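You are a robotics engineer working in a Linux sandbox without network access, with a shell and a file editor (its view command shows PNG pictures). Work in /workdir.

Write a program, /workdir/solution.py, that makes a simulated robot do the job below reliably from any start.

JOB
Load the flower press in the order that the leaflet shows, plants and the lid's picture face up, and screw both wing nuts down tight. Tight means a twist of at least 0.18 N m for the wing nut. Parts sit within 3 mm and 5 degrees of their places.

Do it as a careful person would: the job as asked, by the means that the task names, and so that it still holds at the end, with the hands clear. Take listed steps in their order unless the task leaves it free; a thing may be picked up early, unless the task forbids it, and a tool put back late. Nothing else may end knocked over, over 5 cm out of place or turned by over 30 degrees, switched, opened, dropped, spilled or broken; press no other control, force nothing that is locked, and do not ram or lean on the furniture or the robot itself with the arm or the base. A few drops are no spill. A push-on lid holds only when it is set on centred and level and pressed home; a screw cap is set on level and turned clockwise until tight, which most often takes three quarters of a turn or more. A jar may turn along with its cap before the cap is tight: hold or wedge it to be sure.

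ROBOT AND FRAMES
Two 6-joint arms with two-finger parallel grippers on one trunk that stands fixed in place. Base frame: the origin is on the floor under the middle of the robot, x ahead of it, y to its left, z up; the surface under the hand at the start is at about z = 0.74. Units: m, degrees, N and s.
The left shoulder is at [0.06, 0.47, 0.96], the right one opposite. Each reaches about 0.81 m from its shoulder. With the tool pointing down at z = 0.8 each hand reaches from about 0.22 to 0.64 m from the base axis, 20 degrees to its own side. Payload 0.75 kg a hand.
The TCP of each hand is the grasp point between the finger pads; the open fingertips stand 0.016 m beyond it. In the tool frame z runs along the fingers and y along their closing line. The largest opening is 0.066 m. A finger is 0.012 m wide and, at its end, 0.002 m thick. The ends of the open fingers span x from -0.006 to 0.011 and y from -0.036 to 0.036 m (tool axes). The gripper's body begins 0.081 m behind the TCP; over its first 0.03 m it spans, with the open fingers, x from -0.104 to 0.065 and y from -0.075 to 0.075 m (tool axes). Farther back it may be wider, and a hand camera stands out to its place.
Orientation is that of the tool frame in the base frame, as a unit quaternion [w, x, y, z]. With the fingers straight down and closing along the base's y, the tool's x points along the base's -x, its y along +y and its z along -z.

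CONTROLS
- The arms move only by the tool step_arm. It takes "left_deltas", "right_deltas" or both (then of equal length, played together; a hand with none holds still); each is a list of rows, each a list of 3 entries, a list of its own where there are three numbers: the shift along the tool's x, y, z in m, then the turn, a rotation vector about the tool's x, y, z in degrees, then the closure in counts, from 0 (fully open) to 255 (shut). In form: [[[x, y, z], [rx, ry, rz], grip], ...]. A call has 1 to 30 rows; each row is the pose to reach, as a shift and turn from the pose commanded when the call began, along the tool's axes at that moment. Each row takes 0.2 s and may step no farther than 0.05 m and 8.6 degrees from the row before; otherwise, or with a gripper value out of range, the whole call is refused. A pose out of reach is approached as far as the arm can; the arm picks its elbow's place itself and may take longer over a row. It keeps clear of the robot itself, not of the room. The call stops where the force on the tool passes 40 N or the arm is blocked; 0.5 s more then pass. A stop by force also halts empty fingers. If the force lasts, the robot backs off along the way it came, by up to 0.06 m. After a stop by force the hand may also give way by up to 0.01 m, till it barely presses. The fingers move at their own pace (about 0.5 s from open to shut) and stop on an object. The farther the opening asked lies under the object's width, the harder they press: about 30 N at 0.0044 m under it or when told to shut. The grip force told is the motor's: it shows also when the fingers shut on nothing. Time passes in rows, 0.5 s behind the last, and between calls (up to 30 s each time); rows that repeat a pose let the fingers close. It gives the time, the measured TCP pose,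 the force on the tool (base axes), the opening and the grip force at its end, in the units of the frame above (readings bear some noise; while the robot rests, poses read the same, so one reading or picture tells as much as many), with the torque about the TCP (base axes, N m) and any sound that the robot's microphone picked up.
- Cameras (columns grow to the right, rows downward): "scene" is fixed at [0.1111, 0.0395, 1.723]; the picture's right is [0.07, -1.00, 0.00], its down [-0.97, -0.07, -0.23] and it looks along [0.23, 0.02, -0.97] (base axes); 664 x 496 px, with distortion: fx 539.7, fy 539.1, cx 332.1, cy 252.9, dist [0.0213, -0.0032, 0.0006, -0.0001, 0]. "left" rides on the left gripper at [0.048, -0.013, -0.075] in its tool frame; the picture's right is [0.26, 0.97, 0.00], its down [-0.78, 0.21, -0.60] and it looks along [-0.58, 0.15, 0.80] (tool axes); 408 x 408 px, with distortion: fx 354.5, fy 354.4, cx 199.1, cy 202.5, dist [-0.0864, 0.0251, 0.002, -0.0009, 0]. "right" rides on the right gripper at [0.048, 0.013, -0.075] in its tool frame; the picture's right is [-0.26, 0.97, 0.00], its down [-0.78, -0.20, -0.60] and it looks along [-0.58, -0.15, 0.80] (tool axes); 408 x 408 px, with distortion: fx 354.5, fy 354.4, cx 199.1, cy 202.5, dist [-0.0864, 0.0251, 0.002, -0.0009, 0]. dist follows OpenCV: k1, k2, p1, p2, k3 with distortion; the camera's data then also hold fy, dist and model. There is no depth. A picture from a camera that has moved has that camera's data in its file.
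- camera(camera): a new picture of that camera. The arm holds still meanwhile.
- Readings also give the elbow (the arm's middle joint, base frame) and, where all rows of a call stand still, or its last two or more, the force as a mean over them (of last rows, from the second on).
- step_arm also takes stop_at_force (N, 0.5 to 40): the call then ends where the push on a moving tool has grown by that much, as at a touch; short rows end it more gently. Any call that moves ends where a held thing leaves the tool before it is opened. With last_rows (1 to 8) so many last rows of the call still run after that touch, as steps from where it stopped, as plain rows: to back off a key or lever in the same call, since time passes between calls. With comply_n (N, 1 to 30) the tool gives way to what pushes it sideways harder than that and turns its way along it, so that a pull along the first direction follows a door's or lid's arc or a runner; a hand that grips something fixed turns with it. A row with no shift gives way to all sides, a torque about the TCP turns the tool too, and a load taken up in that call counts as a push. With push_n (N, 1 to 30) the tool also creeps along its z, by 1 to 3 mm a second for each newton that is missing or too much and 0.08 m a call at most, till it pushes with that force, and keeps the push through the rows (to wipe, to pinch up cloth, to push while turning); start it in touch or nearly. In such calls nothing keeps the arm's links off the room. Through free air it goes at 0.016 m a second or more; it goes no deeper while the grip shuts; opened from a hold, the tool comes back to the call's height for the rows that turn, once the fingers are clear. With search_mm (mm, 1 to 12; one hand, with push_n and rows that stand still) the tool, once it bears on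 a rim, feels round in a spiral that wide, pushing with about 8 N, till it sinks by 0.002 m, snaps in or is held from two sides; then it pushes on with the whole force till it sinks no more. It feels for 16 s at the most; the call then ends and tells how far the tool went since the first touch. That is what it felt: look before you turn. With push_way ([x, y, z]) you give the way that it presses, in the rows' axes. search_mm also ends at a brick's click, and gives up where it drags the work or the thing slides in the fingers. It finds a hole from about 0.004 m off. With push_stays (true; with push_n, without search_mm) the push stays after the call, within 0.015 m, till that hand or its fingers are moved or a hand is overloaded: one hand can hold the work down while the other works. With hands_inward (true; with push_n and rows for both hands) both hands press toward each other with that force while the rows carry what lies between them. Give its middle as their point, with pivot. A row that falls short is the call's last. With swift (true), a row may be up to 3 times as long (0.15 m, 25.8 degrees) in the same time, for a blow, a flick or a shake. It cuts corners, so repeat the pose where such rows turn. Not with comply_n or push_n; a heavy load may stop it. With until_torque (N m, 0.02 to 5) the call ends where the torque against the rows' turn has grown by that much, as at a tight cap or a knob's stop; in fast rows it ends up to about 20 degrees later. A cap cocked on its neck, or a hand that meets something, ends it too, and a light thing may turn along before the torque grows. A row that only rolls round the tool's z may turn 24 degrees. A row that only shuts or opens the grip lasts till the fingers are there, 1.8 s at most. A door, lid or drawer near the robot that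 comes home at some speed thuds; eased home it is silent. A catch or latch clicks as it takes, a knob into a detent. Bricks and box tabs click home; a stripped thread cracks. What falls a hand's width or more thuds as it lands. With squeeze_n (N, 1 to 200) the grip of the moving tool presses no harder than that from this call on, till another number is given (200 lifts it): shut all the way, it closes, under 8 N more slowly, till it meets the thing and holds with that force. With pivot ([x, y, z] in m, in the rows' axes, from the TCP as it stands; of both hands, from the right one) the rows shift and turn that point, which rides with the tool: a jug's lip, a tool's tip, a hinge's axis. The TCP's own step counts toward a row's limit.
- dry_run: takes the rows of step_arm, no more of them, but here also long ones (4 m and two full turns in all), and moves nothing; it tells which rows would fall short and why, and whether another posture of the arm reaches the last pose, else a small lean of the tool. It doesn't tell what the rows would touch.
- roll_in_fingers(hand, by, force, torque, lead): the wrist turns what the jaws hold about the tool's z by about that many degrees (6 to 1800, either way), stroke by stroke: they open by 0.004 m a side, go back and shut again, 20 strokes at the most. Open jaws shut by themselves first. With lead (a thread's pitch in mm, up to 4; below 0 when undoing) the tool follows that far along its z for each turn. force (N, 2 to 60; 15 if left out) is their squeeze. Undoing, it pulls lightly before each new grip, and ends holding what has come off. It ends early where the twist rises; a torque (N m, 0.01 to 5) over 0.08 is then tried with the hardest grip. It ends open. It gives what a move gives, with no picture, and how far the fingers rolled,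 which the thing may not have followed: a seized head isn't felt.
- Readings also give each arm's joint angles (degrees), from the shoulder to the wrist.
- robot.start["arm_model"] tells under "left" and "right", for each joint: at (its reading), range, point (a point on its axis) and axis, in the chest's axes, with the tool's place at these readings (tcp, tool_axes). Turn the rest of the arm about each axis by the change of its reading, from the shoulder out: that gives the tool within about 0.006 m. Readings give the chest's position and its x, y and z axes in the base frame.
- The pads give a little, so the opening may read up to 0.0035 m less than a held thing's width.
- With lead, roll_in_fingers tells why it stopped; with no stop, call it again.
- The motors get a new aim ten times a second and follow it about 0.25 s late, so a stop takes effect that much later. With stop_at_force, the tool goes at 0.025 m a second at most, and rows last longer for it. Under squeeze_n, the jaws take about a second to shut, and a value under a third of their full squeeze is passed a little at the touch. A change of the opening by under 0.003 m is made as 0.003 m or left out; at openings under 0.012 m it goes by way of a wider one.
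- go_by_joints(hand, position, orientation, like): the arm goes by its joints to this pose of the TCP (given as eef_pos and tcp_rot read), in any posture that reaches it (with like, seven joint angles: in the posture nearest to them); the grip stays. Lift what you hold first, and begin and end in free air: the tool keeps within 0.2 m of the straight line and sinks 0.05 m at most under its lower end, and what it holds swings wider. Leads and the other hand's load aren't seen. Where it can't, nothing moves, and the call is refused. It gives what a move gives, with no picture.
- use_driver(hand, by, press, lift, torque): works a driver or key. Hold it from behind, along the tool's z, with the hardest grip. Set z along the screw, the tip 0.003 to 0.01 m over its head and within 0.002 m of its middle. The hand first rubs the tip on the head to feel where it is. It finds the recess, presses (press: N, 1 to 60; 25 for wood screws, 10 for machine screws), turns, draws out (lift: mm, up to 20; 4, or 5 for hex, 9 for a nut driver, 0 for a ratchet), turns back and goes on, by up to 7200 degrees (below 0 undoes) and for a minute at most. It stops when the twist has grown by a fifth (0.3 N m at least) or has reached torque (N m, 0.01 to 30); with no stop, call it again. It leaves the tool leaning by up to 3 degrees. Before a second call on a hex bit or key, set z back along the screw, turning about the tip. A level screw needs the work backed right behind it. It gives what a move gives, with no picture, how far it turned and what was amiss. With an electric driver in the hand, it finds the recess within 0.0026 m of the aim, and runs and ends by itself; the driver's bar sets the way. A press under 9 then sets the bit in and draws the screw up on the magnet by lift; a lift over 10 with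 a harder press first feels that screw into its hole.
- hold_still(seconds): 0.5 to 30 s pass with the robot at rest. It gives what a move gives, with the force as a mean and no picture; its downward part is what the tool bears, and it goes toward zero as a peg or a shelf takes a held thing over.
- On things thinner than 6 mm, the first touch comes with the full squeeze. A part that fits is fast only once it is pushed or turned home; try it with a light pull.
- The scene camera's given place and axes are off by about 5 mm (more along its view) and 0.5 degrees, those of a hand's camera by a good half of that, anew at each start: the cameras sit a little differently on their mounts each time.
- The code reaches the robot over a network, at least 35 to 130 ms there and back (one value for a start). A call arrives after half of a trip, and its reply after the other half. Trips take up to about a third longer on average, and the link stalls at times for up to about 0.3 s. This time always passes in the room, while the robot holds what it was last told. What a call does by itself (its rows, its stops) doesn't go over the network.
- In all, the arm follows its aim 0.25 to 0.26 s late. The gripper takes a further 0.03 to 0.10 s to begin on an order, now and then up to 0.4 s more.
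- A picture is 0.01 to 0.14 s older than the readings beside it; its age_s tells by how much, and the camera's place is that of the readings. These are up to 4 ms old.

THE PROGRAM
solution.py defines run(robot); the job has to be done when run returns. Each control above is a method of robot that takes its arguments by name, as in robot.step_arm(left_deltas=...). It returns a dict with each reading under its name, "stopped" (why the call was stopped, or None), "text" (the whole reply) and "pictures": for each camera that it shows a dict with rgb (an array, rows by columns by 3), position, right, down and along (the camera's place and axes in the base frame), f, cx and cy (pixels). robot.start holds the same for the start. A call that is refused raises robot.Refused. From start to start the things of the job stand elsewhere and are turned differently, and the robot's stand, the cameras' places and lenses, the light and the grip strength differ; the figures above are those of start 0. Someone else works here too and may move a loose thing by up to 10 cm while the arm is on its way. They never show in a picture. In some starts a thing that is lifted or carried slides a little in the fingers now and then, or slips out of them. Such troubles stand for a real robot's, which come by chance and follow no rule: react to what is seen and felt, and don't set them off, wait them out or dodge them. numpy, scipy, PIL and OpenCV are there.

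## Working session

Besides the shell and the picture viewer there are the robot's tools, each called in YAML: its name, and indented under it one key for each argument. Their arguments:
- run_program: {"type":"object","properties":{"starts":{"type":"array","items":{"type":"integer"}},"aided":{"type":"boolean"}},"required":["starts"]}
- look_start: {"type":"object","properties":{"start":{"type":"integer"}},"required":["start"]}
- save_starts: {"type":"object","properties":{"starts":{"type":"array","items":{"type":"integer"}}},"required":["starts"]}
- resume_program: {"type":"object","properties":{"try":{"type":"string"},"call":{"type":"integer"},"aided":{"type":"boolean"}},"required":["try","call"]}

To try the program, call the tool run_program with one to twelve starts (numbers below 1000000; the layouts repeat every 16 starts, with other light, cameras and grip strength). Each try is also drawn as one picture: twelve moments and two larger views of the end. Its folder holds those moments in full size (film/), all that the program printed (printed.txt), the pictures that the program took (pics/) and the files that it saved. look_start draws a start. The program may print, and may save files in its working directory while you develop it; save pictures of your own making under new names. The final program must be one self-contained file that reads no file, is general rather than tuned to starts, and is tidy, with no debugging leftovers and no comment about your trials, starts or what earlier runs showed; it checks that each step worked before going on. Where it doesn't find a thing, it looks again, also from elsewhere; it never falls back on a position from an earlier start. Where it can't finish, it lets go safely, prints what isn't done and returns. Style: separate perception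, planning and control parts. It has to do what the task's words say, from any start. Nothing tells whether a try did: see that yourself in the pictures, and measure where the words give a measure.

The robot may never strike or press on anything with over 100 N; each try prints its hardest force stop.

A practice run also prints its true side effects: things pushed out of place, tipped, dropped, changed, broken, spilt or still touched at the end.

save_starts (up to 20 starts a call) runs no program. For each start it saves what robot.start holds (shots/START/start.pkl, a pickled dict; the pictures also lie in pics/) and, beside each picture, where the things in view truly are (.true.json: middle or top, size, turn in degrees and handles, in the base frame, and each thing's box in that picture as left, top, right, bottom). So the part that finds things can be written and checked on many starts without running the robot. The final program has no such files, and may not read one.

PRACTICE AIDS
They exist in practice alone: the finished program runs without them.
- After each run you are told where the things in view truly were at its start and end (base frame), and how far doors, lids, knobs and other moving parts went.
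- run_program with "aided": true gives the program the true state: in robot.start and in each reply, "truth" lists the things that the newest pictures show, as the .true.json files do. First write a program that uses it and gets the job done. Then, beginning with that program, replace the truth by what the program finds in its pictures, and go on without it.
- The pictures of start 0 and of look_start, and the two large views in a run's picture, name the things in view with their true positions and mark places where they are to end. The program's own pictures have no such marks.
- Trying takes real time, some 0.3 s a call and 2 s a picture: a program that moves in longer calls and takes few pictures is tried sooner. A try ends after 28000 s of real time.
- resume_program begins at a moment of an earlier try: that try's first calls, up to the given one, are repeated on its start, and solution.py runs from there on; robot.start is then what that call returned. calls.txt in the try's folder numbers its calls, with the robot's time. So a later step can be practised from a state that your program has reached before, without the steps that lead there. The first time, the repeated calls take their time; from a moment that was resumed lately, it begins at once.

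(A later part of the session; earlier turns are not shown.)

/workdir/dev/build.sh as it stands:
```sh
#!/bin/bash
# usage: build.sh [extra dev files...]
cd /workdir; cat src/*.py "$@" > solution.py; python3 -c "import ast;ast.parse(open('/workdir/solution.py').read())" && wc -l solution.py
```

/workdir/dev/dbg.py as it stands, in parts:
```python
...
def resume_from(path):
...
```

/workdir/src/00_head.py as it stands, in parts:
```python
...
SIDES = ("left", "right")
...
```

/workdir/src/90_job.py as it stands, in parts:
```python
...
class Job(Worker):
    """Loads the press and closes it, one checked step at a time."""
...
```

```bash
cd /workdir; cat src/57_plan_nuts.py; cat > dev/r.py <<'E'
resume_from('/workdir/runs/040_start24/s0717.pkl')
_i0=Job.__init__
def _i1(self,robot):
    _i0(self,robot);self.checked=False;self.turning=None;self.running_twist={s:[0.06] for s in SIDES}
Job.__init__=_i1
E
dev/build.sh dev/dbg.py dev/r.py; grep -n "717\|716\|718" runs/040_start24/calls.txt | head -5
```

```text
# ======================================================================================================
# Planning III: how to stand a nut up, which hand turns it, and where the press stands for that
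# ======================================================================================================

WINGS_WIDTH, HUB_WIDTH, LEEWAY = 0.040, 0.012, 0.010
TURNING_REACH = 0.575  # up to here, seen from above, a hand works well straight down
FINGER_ROOM = np.array([(x, y, 0) for x in (-0.031, 0.031) for y in (-0.011, 0, 0.011)])  # around an upright nut
LANE = 0.030  # so far the press can slide toward either row of rests


def pad_margin(points):
    """How far points of the tool frame lie inside the rim of the finger pads."""
    back = FINGERTIP[2] - points[..., 2]
    return np.minimum(back, 0.00575 + 0.18 * back - np.abs(points[..., 0] - FINGERTIP[0]))


def tool_axes(closing, lean):
    along = rotation(closing * lean) @ unit(closing * closing[2] - UP)
    return np.c_[np.cross(closing, along), closing, along]


def tip_grip(room, pose, axes):
    """A tool pose that closes on both wing tips of a nut, as well inside the pads as the floor lets it."""
    tips, across = apply(pose, NUT.TIPS), unit(np.cross(axes[:, 1], UP))
    down = unit(axes[:, 1] * axes[2, 1] - UP)
    offsets = np.array([a * across + d * down for a in range(-8, 9) for d in np.arange(0, 9, 0.25)]) * MM
    origins = tips.mean(0) - axes @ FINGERTIP + offsets
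    ends = [(x, side * (WINGS_WIDTH / 2 + y), 0.016) for x in (-0.002, 0.0095) for side in (-1, 1)
            for y in (0, LEEWAY / 2 + 0.002)]
    corners = (origins[:, None] + ends @ axes.T).reshape(-1, 3)
    clear = (corners[:, 2] - floor(room.slabs, corners, MM)).reshape(len(origins), -1).min(1) > 0.3 * MM
    margins = np.where(clear, pad_margin((tips - origins[:, None]) @ axes).min(1), -1)
    best = (np.minimum(margins, 0.0055) - 0.01 * np.linalg.norm(offsets, axis=1)).argmax()
    return frame(axes, origins[best]), margins[best]


def workable(room, tool, width):
    """The cost of working at a tool pose with the fingers a little wider than this, or None if that cannot be."""
    postures = working_postures(room.hand, tool, 0.04)
    if postures and room.fits(postures[0], width + LEEWAY, 0.1 * MM) and room.fits(postures[1], width + LEEWAY):
        return 0.5 * room.hand.kinematics.strain(postures[0]) + (slant(tool @ DOWN) / (35 * DEG)) ** 2
    return None


def wing_grips(room, pose):
    """Workable grips on a nut's wing tips."""
    grips, wings = [], pose[:3, 0]
    slope = np.arcsin(wings[2])
    slopes = {slope - np.clip(slope, -ease, ease) for ease in (0, 7 * DEG, 14 * DEG)} if abs(slope) > 4 * DEG else {0}
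    for sign, lean in itertools.product((1, -1), range(-54, 55, 6)):
        closings = [sign * (np.cos(s) * unit(wings * [1, 1, 0]) + np.sin(s) * UP) for s in slopes]
        tool, margin = max((tip_grip(room, pose, tool_axes(c, lean * DEG)) for c in closings), key=lambda g: g[1])
        cost = workable(room, tool, WINGS_WIDTH) if margin > -0.3 * MM else None
        if cost is not None:
            grips.append(Grip(room.side, inverse(pose) @ tool, None, WINGS_WIDTH, cost + 2 / (1 + margin / MM)))
    return grips


def hub_grips(room, pose):
    """Workable grips on a nut's hub: on its flanks if it stands; if it lies, on its two ends above the wings."""
    standing = slant(pose) < 10 * DEG
    closing, width = (pose[:3, 1], HUB_WIDTH + 0.004) if standing else (pose[:3, 2], HUB_WIDTH)
    grips = []
    for sign, lean in itertools.product((1, -1), range(-40, 41, 10)) if abs(closing[2]) < 0.55 else ():
        axes = tool_axes(sign * closing, lean * DEG)
        fingertip = apply(pose, (0, 0, HUB_WIDTH / 2)) + (0.001 if standing else -0.003) * axes[:, 2]
        tool = frame(axes, fingertip - axes @ FINGERTIP)
        cost = workable(room, tool, width)
        if cost is not None and (standing or abs(axes[:, 0] @ pose[:3, 1]) < 0.35):
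            grips.append(Grip(room.side, inverse(pose) @ tool, None, width, cost + 4))
    return grips


def free_spots(room):
    """Level places, beside the lane of the press, where a nut has room around it."""
    others = [thing.pose()[:3, 3] for thing in room.scene.loose("nut") if thing not in room.ignore]
    spots = []
    for x, y in itertools.product((-0.2, -0.14, -0.085, 0, 0.085, 0.14, 0.2), (-0.21, -0.175, -0.131, -0.087)):
        around = apply(room.scene.kit(), np.r_[[[x, y, 0]], ring(0.0125, 8) + [x, y, 0]])
        heights = floor(room.slabs, around)
        level = np.ptp(heights) < 0.5 * MM and heights[0] < REST_Z + 0.5 * MM
        if level and floor(room.slabs, around, 0.008).max() < heights[0] + 0.5 * MM:
            spot = np.r_[around[0, :2], heights[0]]
            if all(np.linalg.norm(other - spot) > 0.06 for other in others):
                spots.append(spot)
    return spots


def resting_on(spot, attitude):
    """The pose of a nut in this attitude that just touches the floor, with its middle over a spot."""
    middle = attitude[:3, :3] @ NUT.middle
    return frame(attitude[:3, :3], spot - [middle[0], middle[1], apply(attitude, NUT.corners)[:, 2].min()])


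def upright_goals(room, turner, most):
    """Upright poses for a nut, each with its cost; best are those in reach of the hand that is to turn it.

    A nut that leans a little drops onto its foot, so leans of up to most degrees are allowed.
    """
    goals = []
    for spot in free_spots(room):
        reach, narrow = room.scene.hands[turner].distance(spot), spot[2] > BOARD_Z + MM
        cost = 2 * abs(reach - 0.42) + (3 + 20 * (reach - TURNING_REACH)) * (reach > TURNING_REACH - 0.015)
        for yaw in np.arange(0, 360, 15) * DEG:
            if floor(room.slabs, spot + apply(turn(z=yaw), FINGER_ROOM)).max() < spot[2] + 3 * MM:
                goals += [(cost + (lean / (8 if narrow else 12)) ** 2 + narrow,
                           resting_on(spot, turn(z=yaw) @ turn(x=lean * DEG))) for lean in range(-most, most + 1, 7)]
    return goals


def lying_goals(room, turner):
    """Poses of a nut lying on its hub, each with its cost; best point their wings to the hand that is to turn it."""
    goals, hand = [], room.scene.hands[turner]
    for spot, yaw in itertools.product(free_spots(room), range(0, 360, 30)):
        pose = resting_on(spot, turn(z=yaw * DEG) @ turn(x=90 * DEG))
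        toward = pose[:3, 2] @ unit((hand.kinematics.shoulder - spot) * [1, 1, 0])
        if spot[2] < BOARD_Z + MM:
            goals.append((6 * abs(hand.distance(spot) - 0.48) + 1 - toward, pose))
    return goals


def set_downs(room, grips, goals):
    """For each goal that can be reached, the cheapest of some grips on a nut with that goal; the cheapest first."""
    costs, poses = np.array([cost for cost, _ in goals]), np.array([pose for _, pose in goals]).reshape(-1, 4, 4)
    palm, arm, pairs = np.vstack([solid.corners for solid in PALM]), room.hand.kinematics, []
    for grip in grips:
        tools = poses @ grip.tool
        corners = palm @ tools[:, :3, :3].transpose(0, 2, 1) + tools[:, None, :3, 3]
        wrists = tools[:, :3, :3] @ arm.wrist_in_tool + tools[:, :3, 3]
        hopeful = ((corners[..., 2].min(1) > TABLE_Z + 0.005) & (TRUNK[0][0].distance(corners).min(1) > 0)
                   & (np.linalg.norm(wrists - arm.shoulder, axis=1) < arm.upper + arm.fore))
        leans = np.arccos(np.clip(-tools[:, 2, 2], -1, 1))
        pairs += [(grip.cost + costs[i] + (leans[i] / (35 * DEG)) ** 2, grip, i) for i in np.flatnonzero(hopeful)]
    reached = set()
    for cost, grip, i in sorted(pairs, key=lambda pair: pair[0]):
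        tool = raised(poses[i] @ grip.tool, MM)
        if i not in reached and room.hand.posture(tool, margin=1.0) is not None \
                and workable(room, tool, grip.width) is not None:
            reached.add(i)
            yield Grip(room.side, grip.tool, poses[i], grip.width, cost)


def plan_nut_move(scene, nut, turner):
    """The next pick and place on the way to having a nut upright for the hand that is to turn it, or None.

    A nut that cannot be stood up well from where it lies is first laid where, and how, it can.
    """
    rooms = [Room(scene, side, ignore=[nut], other_arm=False) for side in SIDES]

    def moves(pose, goals):
        return heapq.merge(*[set_downs(room, wing_grips(room, pose) + hub_grips(room, pose), goals) for room in rooms],
                           key=lambda grip: grip.cost)

    upright = upright_goals(rooms[0], turner, 21)
    direct = next(moves(nut.pose(), upright), None)
    for grip in () if direct else itertools.islice(moves(nut.pose(), lying_goals(rooms[0], turner)), 30):
        spot = np.r_[apply(grip.goal, NUT.middle)[:2], apply(grip.goal, NUT.corners)[:, 2].min()]
        at_rest = [resting_on(spot, frame(grip.goal[:3, :3]) @ turn(x=6 * DEG) @ turn(z=roll * DEG)) for roll in (11, -11)]
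        if all(next(moves(pose, upright), None) for pose in at_rest):
            return grip
    return direct or next(moves(nut.pose(), upright_goals(rooms[0], turner, 28)), None)


def upright_grips(side, yaw, width):
    """The two grips from straight above on an upright nut, with the fingertips well clear of what it stands on."""
    return [Grip(side, shift(z=0.0055) @ turn(z=yaw + half_turn) @ DOWN @ frame(origin=-FINGERTIP), width=width)
            for half_turn in (0, np.pi)]


def plan_nut_pick(scene, nut, side):
    """The grip with which a hand takes a loose nut to a bolt; None unless it stands upright beside the lane."""
    room, pose = Room(scene, side, ignore=[nut], other_arm=False), nut.pose()
    if slant(pose) > 6 * DEG or abs(apply(inverse(scene.kit()), pose[:3, 3])[1]) < 0.075:
        return None
    costs = [(workable(room, pose @ grip.tool, grip.width), grip) for grip in upright_grips(side, 90 * DEG, WINGS_WIDTH)]
    return min((entry for entry in costs if entry[0] is not None), key=lambda entry: entry[0], default=(0, None))[1]


def match_nuts(scene, sides):
    """Loose nuts for these hands to turn, one each: ready ones if there are any, else the nearest."""
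    def cost(nuts):
        return sum(scene.hands[side].distance(nut.pose()[:3, 3]) + (not plan_nut_pick(scene, nut, side))
                   for side, nut in zip(sides, nuts))

    return min(itertools.permutations(scene.loose("nut"), len(sides)), key=cost)


def wind_at(hand, tool):
    q = hand.posture(tool)
    return -np.inf if q is None else hand.kinematics.wind(q)


def plan_nut_start(scene, nut, bolt, side):
    """The pose of a held nut on a bolt's tip, in the base's frame, at which the wrist is wound well back."""
    def cost(place):
        return abs(wind_at(scene.hands[side], scene.base.pose() @ place @ inverse(nut.local())) - 135 * DEG)

    return min((shift(*HOLES[bolt, :2], BOLT_Z - BASE_Z) @ turn(z=yaw * DEG) for yaw in range(0, 360, 10)), key=cost)


def plan_wound_grip(scene, nut, side):
    """The grip on the hub of a nut on its bolt that leaves the wrist the longer stroke.

    The fingers stand ahead of the wings and close to them, so that they cannot slip round.
    """
    grips = upright_grips(side, -22 * DEG, HUB_WIDTH + 0.004)
    return max(grips, key=lambda grip: wind_at(scene.hands[side], nut.pose() @ grip.tool))


def bolt_reach(scene, bolt, side, base):
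    return scene.hands[side].distance(apply(base, HOLES[bolt]))


def swung(base, bolt, angle):
    """A pose of the press, turned clockwise about a bolt."""
    return base @ frame(origin=HOLES[bolt]) @ turn(z=-angle) @ frame(origin=-HOLES[bolt])


def free_turn(scene, bolt, base, slack=0.0):
    """How far the press turns along with a nut before a rest stops it, if it may stand off along the lane by a slack."""
    rests = [(REST, scene.kit() @ place) for place in REST_PLACES]
    lever = BASE.points[np.linalg.norm(BASE.points - HOLES[bolt], axis=1) > 0.07]
    angles = np.arange(0, 60, 2) * DEG
    points = np.vstack([apply(swung(base, bolt, angle), lever) for angle in angles])
    stopped = [floor(rests, points + aside * scene.kit()[:3, 0]).reshape(len(angles), -1).max(1) > BOARD_Z
               for aside in (-slack, 0, slack)]
    return max(angles[np.r_[stops[:-1], True]][0] for stops in stopped)


def plan_turning(scene):
    """For each bolt the hand that turns its nut, and the place in the kit's frame where the press stands meanwhile.

    The press is too light to stay put under a tight nut, so it has to stand where a rest soon wedges it.
    """
    places = sorted((shift(x, y) for x in np.arange(-14, 15) * 0.01 for y in (0, -LANE / 2, -LANE)),
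                    key=lambda place: np.linalg.norm(place[:3, 3]))

    @functools.lru_cache(None)
    def flaw(bolt, side, number):
        base = scene.kit() @ places[number]
        excess = max(bolt_reach(scene, bolt, side, base) - TURNING_REACH + 0.015 * bool(number), 0)
        return 20 * excess + max(free_turn(scene, bolt, base, 0.012) - 26 * DEG, 0) / 2

    def best(bolts):
        side, number = min(itertools.product(SIDES, range(len(places))), key=lambda option: (
            np.linalg.norm(places[option[1]][:3, 3]) + sum(flaw(bolt, *option) for bolt in bolts)))
        return side, places[number]

    apart = [best([0]), best([1])]
    return [best([0, 1])] * 2 if apart[0][0] == apart[1][0] else apart


def plan_slide(scene, goal):
    """A grip on the lid that slides the press toward a pose, as far as one hand can, or None."""
    lid, start = scene.stack[-1], scene.base.pose()
    for share in (1, 0.5):
        end = nudged(start, twist_to(goal, start) * [share, share, 0, 0, 0, 1])
        grip = plan_carry(scene, lid, [(0, end @ lid.local())], ignore=[scene.base] + scene.stack)
        if grip:
            return grip
    return None
2757 solution.py
716:716 1707.0 s camera
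717:717 1709.0 s camera
718:718 1715.0 s step_arm
719:719 1717.3 s step_arm
720:720 1718.7 s step_arm
```

resume_program:
  try: "040_start24"
  call: 717
  aided: true

```text
start 24: the program ran to its end; ended at 2716 s after 478 calls; force stops 0; side effects: none; picture: runs/044_start24/film.png
truly, at the start (base frame, m): flower press base middle [0.501, 0.112, 0.769], turned -90.0 degrees; corrugated card middle [0.327, 0.229, 0.757], turned -89.0 degrees; pansy blotter middle [0.325, -0.002, 0.765], turned -91.0 degrees; corrugated card middle [0.415, 0.228, 0.757], turned -92.0 degrees; fern blotter middle [0.414, -0.003, 0.765], turned -89.0 degrees; corrugated card middle [0.587, 0.227, 0.757], turned -89.0 degrees; flower press lid middle [0.372, -0.108, 0.756], turned 29.0 degrees; wing nut middle [0.473, 0.252, 0.753], turned 78.0 degrees; wing nut middle [0.509, -0.127, 0.747], turned -146.0 degrees; flower press board middle [0.451, 0.113, 0.747], turned -90.0 degrees
truly, at the end (base frame, m): flower press base middle [0.501, 0.113, 0.769], turned -90.0 degrees; corrugated card middle [0.502, 0.113, 0.766], turned -91.0 degrees; pansy blotter middle [0.502, 0.112, 0.763], turned -90.0 degrees; corrugated card middle [0.501, 0.112, 0.76], turned -90.0 degrees; fern blotter middle [0.502, 0.113, 0.769], turned -90.0 degrees; corrugated card middle [0.502, 0.114, 0.772], turned -91.0 degrees; flower press lid middle [0.503, 0.114, 0.78], turned 89.0 degrees; wing nut middle [0.502, 0.189, 0.796], turned 144.0 degrees; wing nut middle [0.501, 0.037, 0.796], turned 65.0 degrees
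Trying again, as the left arm was stopped in row 3 (left hand): the held thing left the tool; the commanded pose is now the measured one
Trying again, as a wing nut is out of reach
The press is loaded and both wing nuts are tight.
calls 1195 robot s 2716 real s 2108 cpu 109
```

```bash
cd /workdir; grep -v "pic \|aim\|miss" runs/044_start24/log.txt | cut -c1-220 | head -230
```

```text
 717    0  SLIDE_PRESS [-50. -30.   0.]
 722 1721      vs base[-2  1  0] y1 t0/0
 724 1723      vs base[-2  1  0] y1 t0/0
 741 1748    FIND_PRESS 
 741 1748    -> True
 741 1748  SCREW_DOWN 0 left
 746 1760      vs base[-2  0  0] y1 t0/0
 748 1762      vs base[-2  0  0] y1 t0/0
 752 1767    STROKE left [473.7 252.7 807. ]
 753 1773      TEXT stopped in row 15 (left hand): the torque grew by the amount asked; the commanded pose is now the measured one
 754 1775      twist 0.03 wind 35 gap 13.2 z795.7 [3.3, -2.4, -2.5] base [465 162 771] y-101 |  nut [479 236 800] y-151
 755 1776      twist 0.11 wind 32 gap 13.2 z795.1 [1.1, -0.7, -0.9] base [461 163 771] y-103 |  nut [478 237 799] y-153
 756 1777      twist 0.10 wind 29 gap 13.2 z794.8 [-0.2, -1.0, -0.7] base [460 165 771] y-103 |  nut [477 239 799] y-155
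 757 1778      twist 0.12 wind 26 gap 13.2 z794.8 [-0.2, 0.7, -0.7] base [460 164 771] y-104 |  nut [477 239 798] y-157
 758 1780      twist 0.15 wind 23 gap 12.8 z794.7 [0.1, 0.5, -1.0] base [460 164 770] y-104 |  nut [478 238 798] y-160
 759 1781      twist 0.14 wind 20 gap 12.8 z794.9 [-1.0, 0.1, -0.6] base [460 165 770] y-104 |  nut [477 239 798] y-161
 760 1782      twist 0.11 wind 17 gap 12.8 z794.8 [0.7, 0.5, -0.9] base [461 165 770] y-105 |  nut [479 239 797] y-164
 761 1783      twist 0.13 wind 14 gap 12.8 z794.8 [0.9, 0.0, -0.7] base [461 165 770] y-105 |  nut [479 239 797] y-167
 762 1784      twist 0.10 wind 11 gap 12.8 z794.9 [1.2, 0.2, 0.0] base [461 165 770] y-104 |  nut [479 238 797] y-169
 763 1786      twist 0.14 wind 8 gap 12.8 z795.3 [1.3, 0.5, -0.1] base [461 165 769] y-104 |  nut [479 239 796] y-171
 764 1787      twist 0.18 wind 5 gap 12.8 z795.7 [1.2, -0.5, 2.0] base [461 165 769] y-104 |  nut [479 239 796] y-174
 765 1788      twist 0.15 wind 2 gap 12.4 z796.0 [-1.4, 0.7, 6.9] base [461 165 769] y-104 |  nut [480 238 796] y-176
 766 1789      twist 0.16 wind -1 gap 12.8 z796.2 [0.5, -1.6, 4.9] base [461 165 769] y-105 |  nut [480 238 796] y-178
 767 1790      twist 0.13 wind -4 gap 12.4 z796.5 [0.4, 1.2, 7.8] base [461 165 769] y-105 |  nut [480 238 796] y179
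 768 1792      twist 0.15 wind -7 gap 12.4 z796.7 [1.2, 0.2, 1.9] base [461 165 769] y-105 |  nut [481 238 796] y177
 769 1793      twist 0.10 wind -10 gap 12.4 z796.9 [-1.2, 0.8, 3.2] base [461 164 769] y-105 |  nut [481 238 796] y173
 770 1794      twist 0.14 wind -13 gap 12.4 z797.0 [1.6, 1.3, 3.6] base [461 164 769] y-105 |  nut [481 238 796] y171
 771 1795      twist 0.14 wind -16 gap 12.4 z797.3 [3.5, -0.1, 4.2] base [461 164 769] y-105 |  nut [481 237 796] y168
 772 1796      TEXT stopped in row 3 (left hand): the held thing left the tool; the commanded pose is now the measured one
 772 1796      !! the left arm was stopped in row 3 (left hand): the held thing left the tool; the commanded pose is now the measured one
 772 1796    !! the left arm was stopped in row 3 (left hand): the held thing left the tool; the commanded pose is now the measured one
 772 1796  PRINT Trying again, as the left arm was stopped in row 3 (left hand): the held thing left the tool; the commanded pose is now the measured one
 772 1796  RECOVER
 778 1806  SURVEY
 800 1869    FIND_PRESS 
 800 1869    -> True
 800 1869  => base@[462 187 758] t0 nut@[477 261 787] t3 nut@[366 121 746] t5
 800 1869    vs nut[-3  1  1] y6 t3/0 nut[-1  0  0] y2 t5/0
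 800 1869  EXAMINE nut@[477 261 787] t3
 806 1895  => nut@[477 261 787] t0
 806 1895    vs nut[-2  1  1] y1 t0/0
 806 1895  EXAMINE nut@[367 120 747] t1
 813 1916  => nut@[366 120 746] t0
 813 1916    vs nut[-1 -1  0] y0 t0/0
 813 1916  SLIDE_PRESS [-50. -30.   0.]
 818 1926      vs base[-1  1  0] y1 t0/0
 820 1929      vs base[0 1 0] y1 t0/0
 835 1950    FIND_PRESS 
 835 1950    -> True
 835 1950  SCREW_DOWN 0 left
 840 1958      vs base[-1  1  0] y1 t0/0
 842 1961      vs base[-1  1  0] y1 t0/0
 846 1966    STROKE left [473.3 247.7 807.7]
 847 1967      TEXT stopped in row 3 (left hand): the torque grew by the amount asked; the commanded pose is now the measured one
 848 1968      twist 0.04 wind 9 gap 13.2 z796.6 [2.7, -1.2, -2.7] base [473 160 771] y-93 |  nut [477 235 800] y-177
 849 1969      twist 0.06 wind 6 gap 12.8 z794.9 [0.8, -0.8, -1.3] base [468 161 770] y-96 |  nut [475 237 797] y-180
 850 1970      twist 0.03 wind 3 gap 12.8 z794.9 [-0.4, 0.4, -0.7] base [463 163 769] y-99 |  nut [475 238 797] y177
 851 1972      twist 0.07 wind -0 gap 12.8 z794.9 [0.9, -0.6, 4.0] base [460 163 769] y-101 |  nut [475 238 796] y175
 852 1973      twist 0.16 wind -3 gap 12.8 z795.1 [2.5, -0.8, 2.6] base [460 163 769] y-102 |  nut [476 238 796] y174
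 853 1974      twist 0.19 wind -6 gap 12.8 z795.3 [1.6, 0.9, 1.5] base [460 163 769] y-102 |  nut [476 238 796] y174
 854 1975      twist 0.24 wind -8 gap 12.8 z795.5 [1.8, -0.5, -1.2] base [460 163 769] y-102 |  nut [476 238 796] y173
 855 1976      twist 0.23 wind -8 gap 12.8 z795.4 [1.8, -1.1, 3.6] base [460 163 769] y-103 |  nut [477 237 796] y172
 856 1978      twist 0.21 wind -10 gap 12.8 z795.5 [1.1, 0.2, 1.1] base [460 163 769] y-103 |  nut [477 237 796] y171
 857 1979      twist 0.22 wind -11 gap 12.8 z795.7 [2.3, -1.4, 3.4] base [460 163 769] y-104 |  nut [478 237 796] y170
 858 1980      twist 0.26 wind -13 gap 12.8 z795.8 [3.2, -0.1, 3.5] base [460 162 769] y-104 |  nut [478 236 796] y169
 859 1981      twist 0.25 wind -14 gap 12.8 z796.1 [2.4, -1.8, 1.6] base [460 163 769] y-104 |  nut [479 236 796] y168
 860 1982      twist 0.15 wind -16 gap 12.8 z796.4 [3.9, -1.3, 3.2] base [460 163 769] y-104 |  nut [479 236 796] y168
 861 1984      twist 0.17 wind -19 gap 12.8 z796.7 [2.4, -0.6, 1.0] base [460 163 769] y-105 |  nut [479 236 796] y165
 862 1985      twist 0.23 wind -21 gap 12.8 z796.9 [4.0, -0.8, 2.9] base [460 163 769] y-105 |  nut [479 236 796] y163
 863 1986      twist 0.23 wind -23 gap 12.8 z797.0 [1.5, 0.2, 2.1] base [460 163 769] y-105 |  nut [479 236 796] y161
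 864 1987      twist 0.31 wind -25 gap 12.8 z797.1 [2.0, -1.1, 0.3] base [459 163 769] y-105 |  nut [479 236 796] y160
 865 1988      twist 0.22 wind -26 gap 12.8 z797.1 [2.9, -1.6, 4.4] base [459 162 769] y-106 |  nut [479 236 796] y158
 866 1990      twist 0.25 wind -28 gap 12.8 z797.1 [2.7, -1.2, 4.3] base [459 162 769] y-106 |  nut [480 235 796] y157
 866 1990    -> False
 870 1998    _SEARCH nut@[476 246 786] t0 [476.3 246.  786.2] 
 870 1998    -> True
 873 2003    STROKE left [466.9 251.4 807.2]
 874 2004      TEXT stopped in row 3 (left hand): the torque grew by the amount asked; the commanded pose is now the measured one
 875 2005      twist 0.14 wind 159 gap 12.8 z797.5 [5.1, -3.1, -2.8] base [459 163 772] y-107 |  nut [480 236 801] y155
 876 2006      twist 0.26 wind 156 gap 12.8 z797.2 [0.8, 0.3, -1.5] base [454 165 772] y-108 |  nut [477 236 800] y153
 877 2008      twist 0.19 wind 154 gap 12.8 z796.8 [1.6, 0.7, -1.1] base [453 164 771] y-110 |  nut [478 235 799] y151
 878 2009      twist 0.26 wind 153 gap 12.8 z795.7 [1.4, -1.2, -2.0] base [451 165 771] y-110 |  nut [477 237 799] y151
 879 2010      twist 0.25 wind 151 gap 12.8 z795.8 [2.2, -1.0, -3.6] base [451 166 771] y-111 |  nut [477 237 798] y149
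 880 2011      twist 0.22 wind 150 gap 12.8 z795.7 [2.2, -1.3, -1.6] base [450 165 771] y-112 |  nut [477 236 798] y148
 881 2012      twist 0.30 wind 148 gap 12.8 z795.2 [0.6, -0.9, -2.1] base [448 166 770] y-112 |  nut [476 237 797] y147
 882 2014      twist 0.27 wind 147 gap 12.8 z795.3 [2.2, -1.1, -1.5] base [447 166 770] y-113 |  nut [477 236 797] y145
 883 2015      twist 0.31 wind 145 gap 12.8 z795.2 [2.9, -1.4, -2.8] base [446 166 770] y-114 |  nut [476 236 797] y144
 884 2016      twist 0.30 wind 144 gap 12.8 z795.2 [1.5, -0.4, 0.8] base [445 167 769] y-114 |  nut [476 236 796] y143
 885 2017      twist 0.23 wind 142 gap 12.8 z795.2 [2.0, -0.7, -2.0] base [444 167 769] y-115 |  nut [476 236 796] y142
 886 2019      twist 0.30 wind 141 gap 12.8 z795.3 [0.3, -1.7, 1.7] base [444 167 769] y-115 |  nut [477 236 796] y141
 887 2020      twist 0.34 wind 139 gap 12.8 z795.3 [1.7, -1.2, -0.7] base [442 169 769] y-116 |  nut [476 237 796] y139
 888 2021      twist 0.23 wind 138 gap 12.8 z795.3 [1.2, -1.5, 2.5] base [442 169 769] y-117 |  nut [476 236 796] y139
 889 2022      twist 0.31 wind 136 gap 12.8 z795.5 [0.6, -0.7, -2.1] base [440 170 769] y-118 |  nut [476 237 796] y137
 890 2023      twist 0.33 wind 135 gap 12.8 z795.6 [1.0, -1.2, 0.2] base [440 170 769] y-118 |  nut [476 237 796] y137
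 891 2025      twist 0.31 wind 133 gap 12.8 z795.9 [1.6, -1.4, -1.8] base [440 170 769] y-119 |  nut [476 237 796] y135
 892 2026      twist 0.29 wind 132 gap 12.8 z796.0 [2.1, -1.0, 2.2] base [440 171 769] y-119 |  nut [477 237 796] y134
 893 2027      twist 0.30 wind 130 gap 12.8 z796.2 [1.6, -1.7, -0.1] base [439 171 769] y-120 |  nut [476 237 796] y133
 893 2027    -> False
 896 2030    _SEARCH nut@[474 246 786] t0 [473.6 246.2 786. ] 
 896 2030    -> True
 901 2037    STROKE left [468.2 252.2 807. ]
 902 2040      TEXT stopped in row 5 (left hand): the torque grew by the amount asked; the commanded pose is now the measured one
 903 2041      twist 0.23 wind 124 gap 12.8 z796.6 [3.8, -2.7, -2.8] base [435 173 770] y-126 |  nut [479 235 798] y125
 904 2042      twist 0.24 wind 122 gap 12.8 z796.4 [3.1, -1.7, -2.4] base [433 174 770] y-126 |  nut [478 235 798] y124
 905 2044      twist 0.33 wind 121 gap 12.8 z796.2 [1.8, -2.5, -2.4] base [432 175 770] y-127 |  nut [478 236 797] y123
 906 2045      twist 0.28 wind 119 gap 13.2 z796.0 [1.4, -0.5, -2.3] base [430 177 770] y-127 |  nut [477 237 797] y122
 907 2046      twist 0.27 wind 118 gap 12.8 z795.9 [0.4, -1.8, -1.8] base [430 177 770] y-128 |  nut [477 237 797] y120
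 908 2047      twist 0.30 wind 116 gap 12.8 z795.7 [1.1, -1.3, -1.5] base [428 178 769] y-129 |  nut [477 237 797] y119
 909 2048      twist 0.34 wind 115 gap 12.8 z795.6 [3.6, -2.3, -1.8] base [428 178 769] y-130 |  nut [477 236 796] y118
 910 2050      twist 0.29 wind 113 gap 13.2 z795.6 [2.3, -1.2, 0.8] base [428 178 769] y-130 |  nut [477 237 796] y117
 911 2051      twist 0.23 wind 111 gap 12.8 z795.7 [1.2, -1.9, 1.1] base [428 179 769] y-131 |  nut [477 236 796] y115
 912 2052      twist 0.26 wind 110 gap 12.8 z795.7 [1.1, -2.4, 3.2] base [428 179 769] y-130 |  nut [477 237 796] y114
 913 2053      twist 0.26 wind 109 gap 12.8 z795.8 [0.9, -1.3, 1.9] base [428 179 769] y-130 |  nut [477 237 796] y112
 914 2054      twist 0.29 wind 107 gap 12.8 z795.9 [1.5, -1.9, 0.6] base [428 179 769] y-131 |  nut [477 237 796] y111
 915 2056      twist 0.22 wind 106 gap 12.8 z796.0 [0.3, -1.0, 3.5] base [428 179 769] y-131 |  nut [477 237 796] y109
 916 2057      twist 0.24 wind 104 gap 12.8 z796.0 [1.6, 0.0, 2.7] base [428 179 769] y-131 |  nut [477 237 796] y108
 917 2058      twist 0.25 wind 103 gap 12.8 z796.0 [1.4, -1.5, 0.6] base [427 180 769] y-131 |  nut [477 237 796] y106
 918 2059      twist 0.23 wind 101 gap 12.8 z796.1 [0.7, -1.0, 0.4] base [427 180 769] y-131 |  nut [477 237 796] y105
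 919 2060      twist 0.26 wind 100 gap 12.8 z796.1 [2.7, -1.7, 5.3] base [427 180 769] y-131 |  nut [477 237 796] y103
 920 2062      twist 0.32 wind 98 gap 12.8 z796.1 [1.7, -1.8, -0.6] base [427 179 769] y-131 |  nut [477 237 796] y102
 921 2063      twist 0.24 wind 97 gap 12.8 z796.8 [0.3, 0.2, 2.9] base [427 180 770] y-131 |  nut [477 237 797] y101
 921 2063    -> False
 924 2066    _SEARCH nut@[473 246 786] t0 [473.3 246.3 786. ] 
 924 2066    -> True
 928 2072    STROKE left [470.3 252.4 807. ]
 929 2073      TEXT stopped in row 3 (left hand): the torque grew by the amount asked; the commanded pose is now the measured one
 930 2075      twist 0.29 wind 100 gap 13.2 z797.5 [5.1, -2.8, -2.6] base [427 179 772] y-134 |  nut [479 234 800] y98
 931 2076      twist 0.30 wind 99 gap 13.2 z796.5 [0.5, -0.8, -0.7] base [423 182 771] y-135 |  nut [476 236 799] y97
 932 2077      twist 0.33 wind 97 gap 13.2 z795.8 [0.5, -0.8, -0.9] base [422 182 771] y-136 |  nut [476 235 798] y96
 933 2078      twist 0.27 wind 95 gap 13.2 z795.3 [1.1, -1.8, -0.6] base [420 183 771] y-138 |  nut [475 234 798] y94
 934 2080      twist 0.32 wind 94 gap 13.2 z795.1 [2.2, -3.3, -2.5] base [419 184 770] y-139 |  nut [476 234 798] y93
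 935 2081      twist 0.29 wind 93 gap 13.2 z795.2 [1.9, -2.9, -1.8] base [418 186 770] y-140 |  nut [476 236 797] y92
 936 2082      twist 0.31 wind 91 gap 13.2 z795.0 [2.3, -2.0, -2.4] base [418 187 770] y-141 |  nut [476 236 797] y91
 937 2083      twist 0.24 wind 89 gap 12.8 z794.6 [2.1, -3.0, -1.0] base [415 189 770] y-143 |  nut [475 235 797] y89
 938 2084      twist 0.32 wind 88 gap 13.2 z794.6 [1.0, -1.5, -1.7] base [414 190 769] y-143 |  nut [475 236 797] y89
 939 2086      twist 0.36 wind 87 gap 12.8 z795.8 [-1.4, -1.7, -3.5] base [413 192 770] y-144 |  nut [474 236 797] y87
 939 2086    -> True
 945 2095    FIND_PRESS 
 945 2095    -> True
 945 2095  MOVE_NUT nut@[367 120 746] t0 left
 945 2095  PRINT Trying again, as a wing nut is out of reach
 945 2095  RECOVER
 951 2109  SURVEY
 974 2180    FIND_PRESS 
 974 2180    -> True
 974 2180  => base@[413 202 758] t0 nut@[473 247 786] t0 nut@[303 170 745] t5
 974 2180    vs nut[-1  2  0] y-1 t0/0 nut[-1  0 -1] y-1 t5/0
 974 2180  EXAMINE nut@[303 170 745] t5
 980 2214  => nut@[303 169 746] t0
 980 2214    vs nut[-47  40   0] y1 t0/0
 980 2214  SLIDE_PRESS [-50. -30.   0.]
 986 2231      vs base[-45  41   0] y0 t0/0
 988 2234      vs base[-45  41   0] y0 t0/0
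1004 2258    FIND_PRESS 
1004 2258    -> True
1004 2258  START_NUT nut@[303 169 746] t0 1 left
1004 2258    TAKE nut@[303 169 746] t0 grip(left w40 lean0 x0 c0.0)
1009 2271        vs nut[-45  39   0] y1 t0/0
1011 2274        vs nut[-46  39   0] y1 t0/0
1018 2281        vs nut[-45  39   0] y1 t1/1
1018 2281    HOLD_OVER_BOLTS nut@[306 167 793] t1 grip(left w40 lean0 x0 c0.0) [76.  0. 34.] 
1023 2295        vs base[-45  40   0] y0 t0/0 nut[-45  42  -1] y1 t3/1
1029 2305        vs nut[-44  42  -2] y2 t0/3
1032 2308      vs nut[-45  42  -2] y2 t1/1 base[-45  41  -1] y0 t0/1
1032 2308    AT [-0.2 -1.  -1.6] True
1038 2332  SCREW_DOWN 1 left
1041 2341    _SEARCH nut@[469  92 789] t0 [469.2  92.5 788.8] 
1041 2341    -> True
1046 2347    STROKE left [467.6  96.  809.8]
1050 2367      twist 0.06 wind -89 gap 14.0 z791.0 [3.0, -2.8, -2.6] base [480 161 769] y-96 |  nut [488 237 796] y137 |  nut [472  85 801] y69
1050 2367    -> False
1054 2376    _SEARCH nut@[469  93 788] t0 [468.9  93.  788.3] 
1054 2376    -> True
1056 2379    STROKE left [471.7  95.3 809.3]
1059 2395      twist 0.06 wind -88 gap 13.6 z794.2 [2.6, -1.6, 0.9] base [480 161 769] y-96 |  nut [488 236 796] y137 |  nut [473  85 800] y-110
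1059 2395    -> False
1063 2404    _SEARCH nut@[471  94 788] t0 [470.7  94.  787.8] 
1063 2404    -> True
1065 2407    STROKE left [471.7  95.4 808.8]
1068 2425      twist 0.07 wind -89 gap 13.6 z793.0 [-1.0, 1.3, 0.1] base [479 162 769] y-96 |  nut [488 237 796] y136 |  nut [471  86 799] y70
1068 2425    -> False
1072 2434    _SEARCH nut@[468  94 787] t0 [468.   93.9 787.3] 
1072 2434    -> True
1074 2437    STROKE left [471.7  95.3 808.3]
1077 2454      twist 0.09 wind -89 gap 13.6 z792.9 [2.6, -2.1, 0.1] base [480 161 769] y-96 |  nut [488 237 796] y137 |  nut [472  86 799] y-110
1077 2454    -> False
1081 2462    _SEARCH nut@[470  94 787] t0 [469.7  93.9 786.8] 
1081 2462    -> True
1085 2468    STROKE left [471.7  95.3 807.8]
1088 2481      twist 0.08 wind -89 gap 13.2 z793.7 [0.9, -1.4, -0.3] base [481 161 769] y-96 |  nut [488 236 796] y137 |  nut [473  85 798] y70
1088 2481    -> False
1092 2489    _SEARCH nut@[471  94 786] t0 [470.9  93.8 786.3] 
1092 2489    -> True
1097 2495    STROKE left [471.7  95.3 807.3]
1100 2511      twist 0.09 wind -89 gap 13.2 z793.0 [3.3, -3.6, 1.3] base [481 161 769] y-95 |  nut [488 236 796] y138 |  nut [474  85 798] y-110
1100 2511    -> False
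1104 2520    _SEARCH nut@[471  93 786] t0 [470.7  93.  786. ] 
1104 2520    -> True
1106 2523    STROKE left [471.7  95.3 807. ]
1109 2538      twist 0.10 wind -89 gap 13.2 z793.2 [3.2, -2.7, 1.8] base [481 161 769] y-96 |  nut [488 236 796] y138 |  nut [473  85 797] y69
1109 2538    -> False
1113 2546    _SEARCH nut@[471  93 786] t0 [471.   93.5 786. ] 
1113 2546    -> True
1118 2553    STROKE left [471.7  95.3 807. ]
1121 2566      twist 0.03 wind -89 gap 12.4 z794.8 [3.0, -2.1, 1.3] base [481 160 769] y-96 |  nut [488 236 796] y138 |  nut [473  84 797] y-110
1121 2566    -> False
1125 2574    _SEARCH nut@[472  93 786] t0 [471.6  93.4 786. ] 
1125 2574    -> True
1130 2581    STROKE left [471.7  95.4 807. ]
1133 2595      twist 0.11 wind -89 gap 12.8 z793.9 [2.3, -2.4, 3.3] base [480 160 769] y-96 |  nut [488 235 796] y138 |  nut [472  84 796] y74
1133 2595    -> False
1137 2604    _SEARCH nut@[471  94 786] t0 [471.3  94.2 786. ] 
1137 2604    -> True
1141 2609    STROKE left [471.4  95.5 807. ]
1142 2610      TEXT stopped in row 3 (left hand): the torque grew by the amount asked; the commanded pose is now the measured one
1143 2612      twist 0.07 wind 88 gap 13.2 z796.6 [3.4, -2.2, -3.8] base [480 156 772] y-96 |  nut [489 232 797] y138 |  nut [473  81 801] y71
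1144 2613      twist 0.13 wind 85 gap 13.2 z795.3 [-0.4, -0.2, -1.4] base [479 157 771] y-97 |  nut [489 232 797] y137 |  nut [471  81 800] y68
1145 2614      twist 0.12 wind 82 gap 13.6 z798.3 [-2.9, 3.3, -2.2] base [480 155 773] y-97 |  nut [490 231 798] y137 |  nut [473  80 803] y67
1146 2615      twist 0.21 wind 79 gap 13.6 z798.2 [-0.5, -0.4, -0.5] base [479 155 774] y-97 |  nut [491 231 799] y136 |  nut [471  80 803] y65
1147 2616      twist 0.22 wind 78 gap 13.6 z798.1 [-0.3, 0.1, -1.1] base [480 155 774] y-97 |  nut [491 231 799] y137 |  nut [472  80 803] y64
1148 2618      twist 0.18 wind 77 gap 13.6 z798.0 [-2.8, 1.8, -1.0] base [479 155 774] y-98 |  nut [491 231 799] y136 |  nut [471  80 802] y63
1149 2619      twist 0.30 wind 73 gap 13.6 z801.6 [-2.1, 1.6, -0.6] base [481 152 776] y-97 |  nut [492 228 800] y137 |  nut [475  77 806] y62
1150 2620      twist 0.13 wind 72 gap 13.6 z798.7 [-0.4, 0.0, -1.2] base [479 153 774] y-98 |  nut [492 228 799] y136 |  nut [471  78 803] y61
1151 2622      twist 0.33 wind 69 gap 13.6 z798.1 [-2.4, -0.9, -1.2] base [478 154 774] y-98 |  nut [492 229 799] y136 |  nut [470  79 803] y59
1152 2623      twist 0.35 wind 68 gap 13.6 z798.0 [-3.6, 1.6, -1.3] base [478 154 774] y-98 |  nut [492 229 799] y136 |  nut [470  79 803] y58
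1153 2624      twist 0.50 wind 66 gap 14.0 z797.8 [-2.3, -1.0, -1.5] base [478 153 774] y-98 |  nut [492 229 799] y136 |  nut [470  78 802] y57
1153 2624    -> True
1159 2633    FIND_PRESS 
1159 2633    -> True
1159 2633  SLIDE_PRESS [0. 0. 0.]
```

```bash
cd /workdir; ls runs/042_start24 | head -20; grep -v "pic \|aim\|miss" runs/042_start24/log.txt | cut -c1-200 | head -90
```

```text
calls.txt
film
film.png
log.txt
moves.txt
pics
printed.txt
prof.out
s0717.pkl
s0770.pkl
s0791.pkl
s0874.pkl
s0880.pkl
s0901.pkl
s0997.pkl
s1003.pkl
s1076.pkl
s1082.pkl
s1158.pkl
s1164.pkl
 717    0  SCREW_DOWN 0 left
 722 1717      vs base[-2  1  0] y1 t0/0
 724 1720      vs base[-2  1  0] y1 t0/0
 733 1730    STROKE left 1
 735 1732      twist -0.01 wind 102 gap 14.8 z786.0 [0.9, -0.7, 8.8] base [525 142 769] y-85 |  nut [519 218 796] y-99
 736 1734      twist 0.10 wind 95 gap 14.4 z785.8 [-1.0, 0.1, 9.1] base [525 142 769] y-85 |  nut [519 218 796] y-105
 737 1735      twist 0.06 wind 88 gap 14.4 z785.8 [-0.8, -0.9, 7.6] base [525 142 769] y-85 |  nut [518 218 796] y-112
 738 1736      twist 0.14 wind 81 gap 14.4 z785.8 [-0.6, -1.3, 8.7] base [525 142 769] y-85 |  nut [518 218 796] y-119
 739 1737      twist 0.05 wind 74 gap 14.4 z785.6 [-0.1, -0.2, 9.4] base [524 142 769] y-85 |  nut [518 218 796] y-126
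 740 1738      twist 0.13 wind 68 gap 14.4 z785.7 [0.0, -1.0, 10.3] base [524 142 769] y-85 |  nut [518 218 796] y-133
 741 1740      twist 0.08 wind 61 gap 14.4 z785.7 [0.8, -0.2, 10.3] base [524 142 769] y-85 |  nut [518 218 796] y-139
 742 1741      twist 0.07 wind 54 gap 14.4 z785.6 [1.2, -0.9, 10.4] base [524 142 769] y-85 |  nut [518 218 796] y-146
 743 1742      twist 0.12 wind 47 gap 14.4 z785.6 [1.7, -1.1, 8.6] base [524 142 769] y-85 |  nut [518 218 796] y-153
 744 1743      twist 0.10 wind 40 gap 14.4 z785.5 [0.8, -0.6, 10.7] base [524 142 769] y-85 |  nut [518 218 796] y-160
 745 1744      twist 0.09 wind 33 gap 14.4 z785.5 [1.5, -1.4, 10.6] base [524 143 769] y-85 |  nut [518 218 796] y-167
 746 1746      twist 0.11 wind 26 gap 14.4 z785.5 [0.8, -1.2, 9.7] base [524 143 769] y-85 |  nut [518 218 796] y-174
 747 1747      twist 0.12 wind 19 gap 14.4 z785.5 [-0.1, -1.3, 9.2] base [524 143 769] y-85 |  nut [518 218 796] y179
 748 1748      twist 0.13 wind 12 gap 14.4 z785.5 [1.1, -1.8, 12.3] base [524 143 769] y-85 |  nut [518 218 796] y172
 749 1749      twist 0.05 wind 5 gap 14.4 z785.2 [0.7, -1.6, 12.4] base [524 143 769] y-85 |  nut [518 218 796] y165
 750 1750      twist 0.14 wind -1 gap 14.4 z785.3 [1.6, -2.3, 10.7] base [524 143 769] y-85 |  nut [518 218 796] y159
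 751 1752      twist 0.08 wind -8 gap 14.4 z785.3 [2.2, -1.2, 9.8] base [524 143 769] y-85 |  nut [518 218 796] y151
 752 1753      twist 0.09 wind -16 gap 14.4 z785.2 [1.4, -1.6, 12.9] base [524 143 769] y-85 |  nut [518 219 796] y144
 753 1754      twist 0.08 wind -22 gap 14.4 z785.5 [2.6, -1.9, 12.3] base [524 143 769] y-85 |  nut [518 219 796] y138
 754 1755      twist 0.09 wind -29 gap 14.4 z785.5 [2.3, -1.3, 11.3] base [524 143 769] y-86 |  nut [518 219 796] y131
 755 1756      twist 0.09 wind -36 gap 14.4 z785.4 [1.4, -1.1, 11.6] base [524 143 769] y-86 |  nut [518 219 796] y124
 756 1758      twist 0.10 wind -43 gap 14.4 z785.4 [2.1, -0.5, 12.1] base [524 143 769] y-86 |  nut [518 219 796] y118
 757 1759      twist 0.07 wind -50 gap 14.0 z785.2 [0.8, -2.1, 11.3] base [524 143 769] y-86 |  nut [518 219 796] y118
 758 1760      twist 0.11 wind -57 gap 14.0 z785.2 [1.3, -2.8, 12.6] base [524 143 769] y-86 |  nut [519 219 796] y114
 759 1761      twist 0.08 wind -65 gap 14.0 z785.1 [1.5, -1.7, 11.9] base [524 143 769] y-86 |  nut [519 219 796] y108
 760 1762      twist 0.10 wind -72 gap 14.0 z785.1 [1.2, -1.2, 11.5] base [524 143 769] y-86 |  nut [519 219 796] y101
 761 1764      twist 0.38 wind -78 gap 14.0 z785.2 [-0.4, -0.8, 11.3] base [524 143 769] y-86 |  nut [519 219 796] y96
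 762 1765      twist 0.36 wind -80 gap 14.0 z785.2 [1.6, -2.5, 14.2] base [522 143 769] y-87 |  nut [519 219 796] y95
 763 1766    -> True
 770 1782    FIND_PRESS 
 770 1782    -> True
 770 1782  SLIDE_PRESS [-50. -30.   0.]
 775 1794      vs base[-1  1  0] y1 t0/0
 777 1797      vs base[-1  1  0] y1 t0/0
 791 1817    FIND_PRESS 
 791 1817    -> True
 791 1817  START_NUT nut@[367 120 746] t0 1 left
 791 1817    TAKE nut@[367 120 746] t0 grip(left w40 lean0 x0 c0.0)
 796 1828        vs nut[-1 -1  0] y1 t0/0
 798 1830        vs nut[-1 -1  0] y1 t0/0
 806 1839        vs nut[-1 -1  0] y1 t1/0
 806 1839    HOLD_OVER_BOLTS nut@[365 120 791] t1 grip(left w40 lean0 x0 c0.0) [76.  0. 34.] 
 812 1856        vs base[-2  1  0] y1 t0/0 nut[0 1 0] y2 t2/1
 819 1869        vs nut[ 0  1 -1] y2 t1/3
 822 1872      vs nut[ 0  1 -1] y1 t1/1 base[-2  2  0] y1 t0/1
 822 1872    AT [ 0.4 -0.4 -1.3] True
 828 1895  SCREW_DOWN 1 left
 830 1895      vs base[-2  0  0] y1 t0/0 nut[ 0  0 -1] y1 t0/0
 832 1900      vs base[1 0 0] y-1 t0/0 nut[ 0  0 -1] y0 t0/0
 835 1904    STROKE left 4
 837 1907      twist 0.06 wind -29 gap 14.8 z786.5 [2.6, -2.1, 11.8] base [471 161 769] y-87 |  nut [475  85 801] y-70
 838 1909      twist 0.07 wind -57 gap 14.8 z786.3 [-0.3, 0.0, 10.6] base [471 161 769] y-87 |  nut [475  85 801] y-98
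 839 1911      twist 0.05 wind -85 gap 14.8 z786.3 [3.4, -3.2, 12.8] base [471 161 769] y-87 |  nut [475  85 801] y-126
 840 1913      twist 0.07 wind -113 gap 14.8 z786.3 [2.5, -2.5, 10.0] base [471 161 769] y-87 |  nut [475  85 800] y-154
 841 1914    -> False
 845 1916    _SEARCH base@[469 172 758] t0 [471.8 171.8 758. ] 
 845 1916      FIND_PRESS 
 845 1916      -> False
 845 1916    -> False
 845 1916      vs base[ 1 -7  0] y-0 t0/0 nut[ 0 -7 -2] y25 t0/0
 845 1916    !! the base is not where it was
 845 1916  PRINT Trying again, as the base is not where it was
 845 1916  RECOVER
 851 1929  SURVEY
 874 1999    FIND_PRESS 
 874 1999    -> True
 874 1999  => base@[467 180 758] t0 nut@[462 256 786] t0 nut@[472 103 790] t1
 874 1999    vs nut[-2  1  0] y73 t0/0 nut[ 0  1 -1] y-1 t1/0
 874 1999  EXAMINE nut@[472 103 790] t1
 880 2029  => nut@[472 103 791] t0
 880 2029    vs nut[-1  1  0] y0 t0/0
 880 2029  SLIDE_PRESS [-50. -30.   0.]
 885 2040      vs base[-1  1  0] y1 t0/0
 887 2043      vs base[-1  1  0] y1 t0/0
 901 2062    FIND_PRESS 
 901 2062    -> True
 901 2062  SCREW_DOWN 1 left
 906 2074      vs base[-1  1  0] y1 t0/0
 908 2076      vs base[-1  1  0] y1 t0/0
 917 2086    STROKE left 4
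 919 2089      twist 0.04 wind 38 gap 14.8 z787.5 [0.6, 0.0, 12.3] base [472 163 769] y-91 |  nut [473 239 796] y-165 |  nut [470  87 800] y175
 920 2090      twist 0.05 wind 10 gap 14.8 z787.2 [0.4, -0.8, 15.2] base [472 163 769] y-91 |  nut [473 239 796] y-157 |  nut [471  87 800] y147
 921 2092      twist 0.08 wind -18 gap 14.8 z787.3 [0.6, -0.1, 15.6] base [472 163 769] y-91 |  nut [473 239 796] y-156 |  nut [471  87 800] y119
 922 2094      twist 0.06 wind -46 gap 14.8 z787.5 [-0.8, 0.6, 13.5] base [472 163 769] y-91 |  nut [473 239 796] y-156 |  nut [471  87 800] y91
 923 2096      twist 0.09 wind -74 gap 14.8 z787.1 [1.2, -0.7, 14.6] base [472 163 769] y-91 |  nut [473 239 796] y-156 |  nut [471  87 800] y63
 924 2098      twist 0.07 wind -102 gap 14.8 z787.1 [0.3, 0.3, 15.0] base [472 163 769] y-91 |  nut [473 239 796] y-156 |  nut [471  87 800] y35
```

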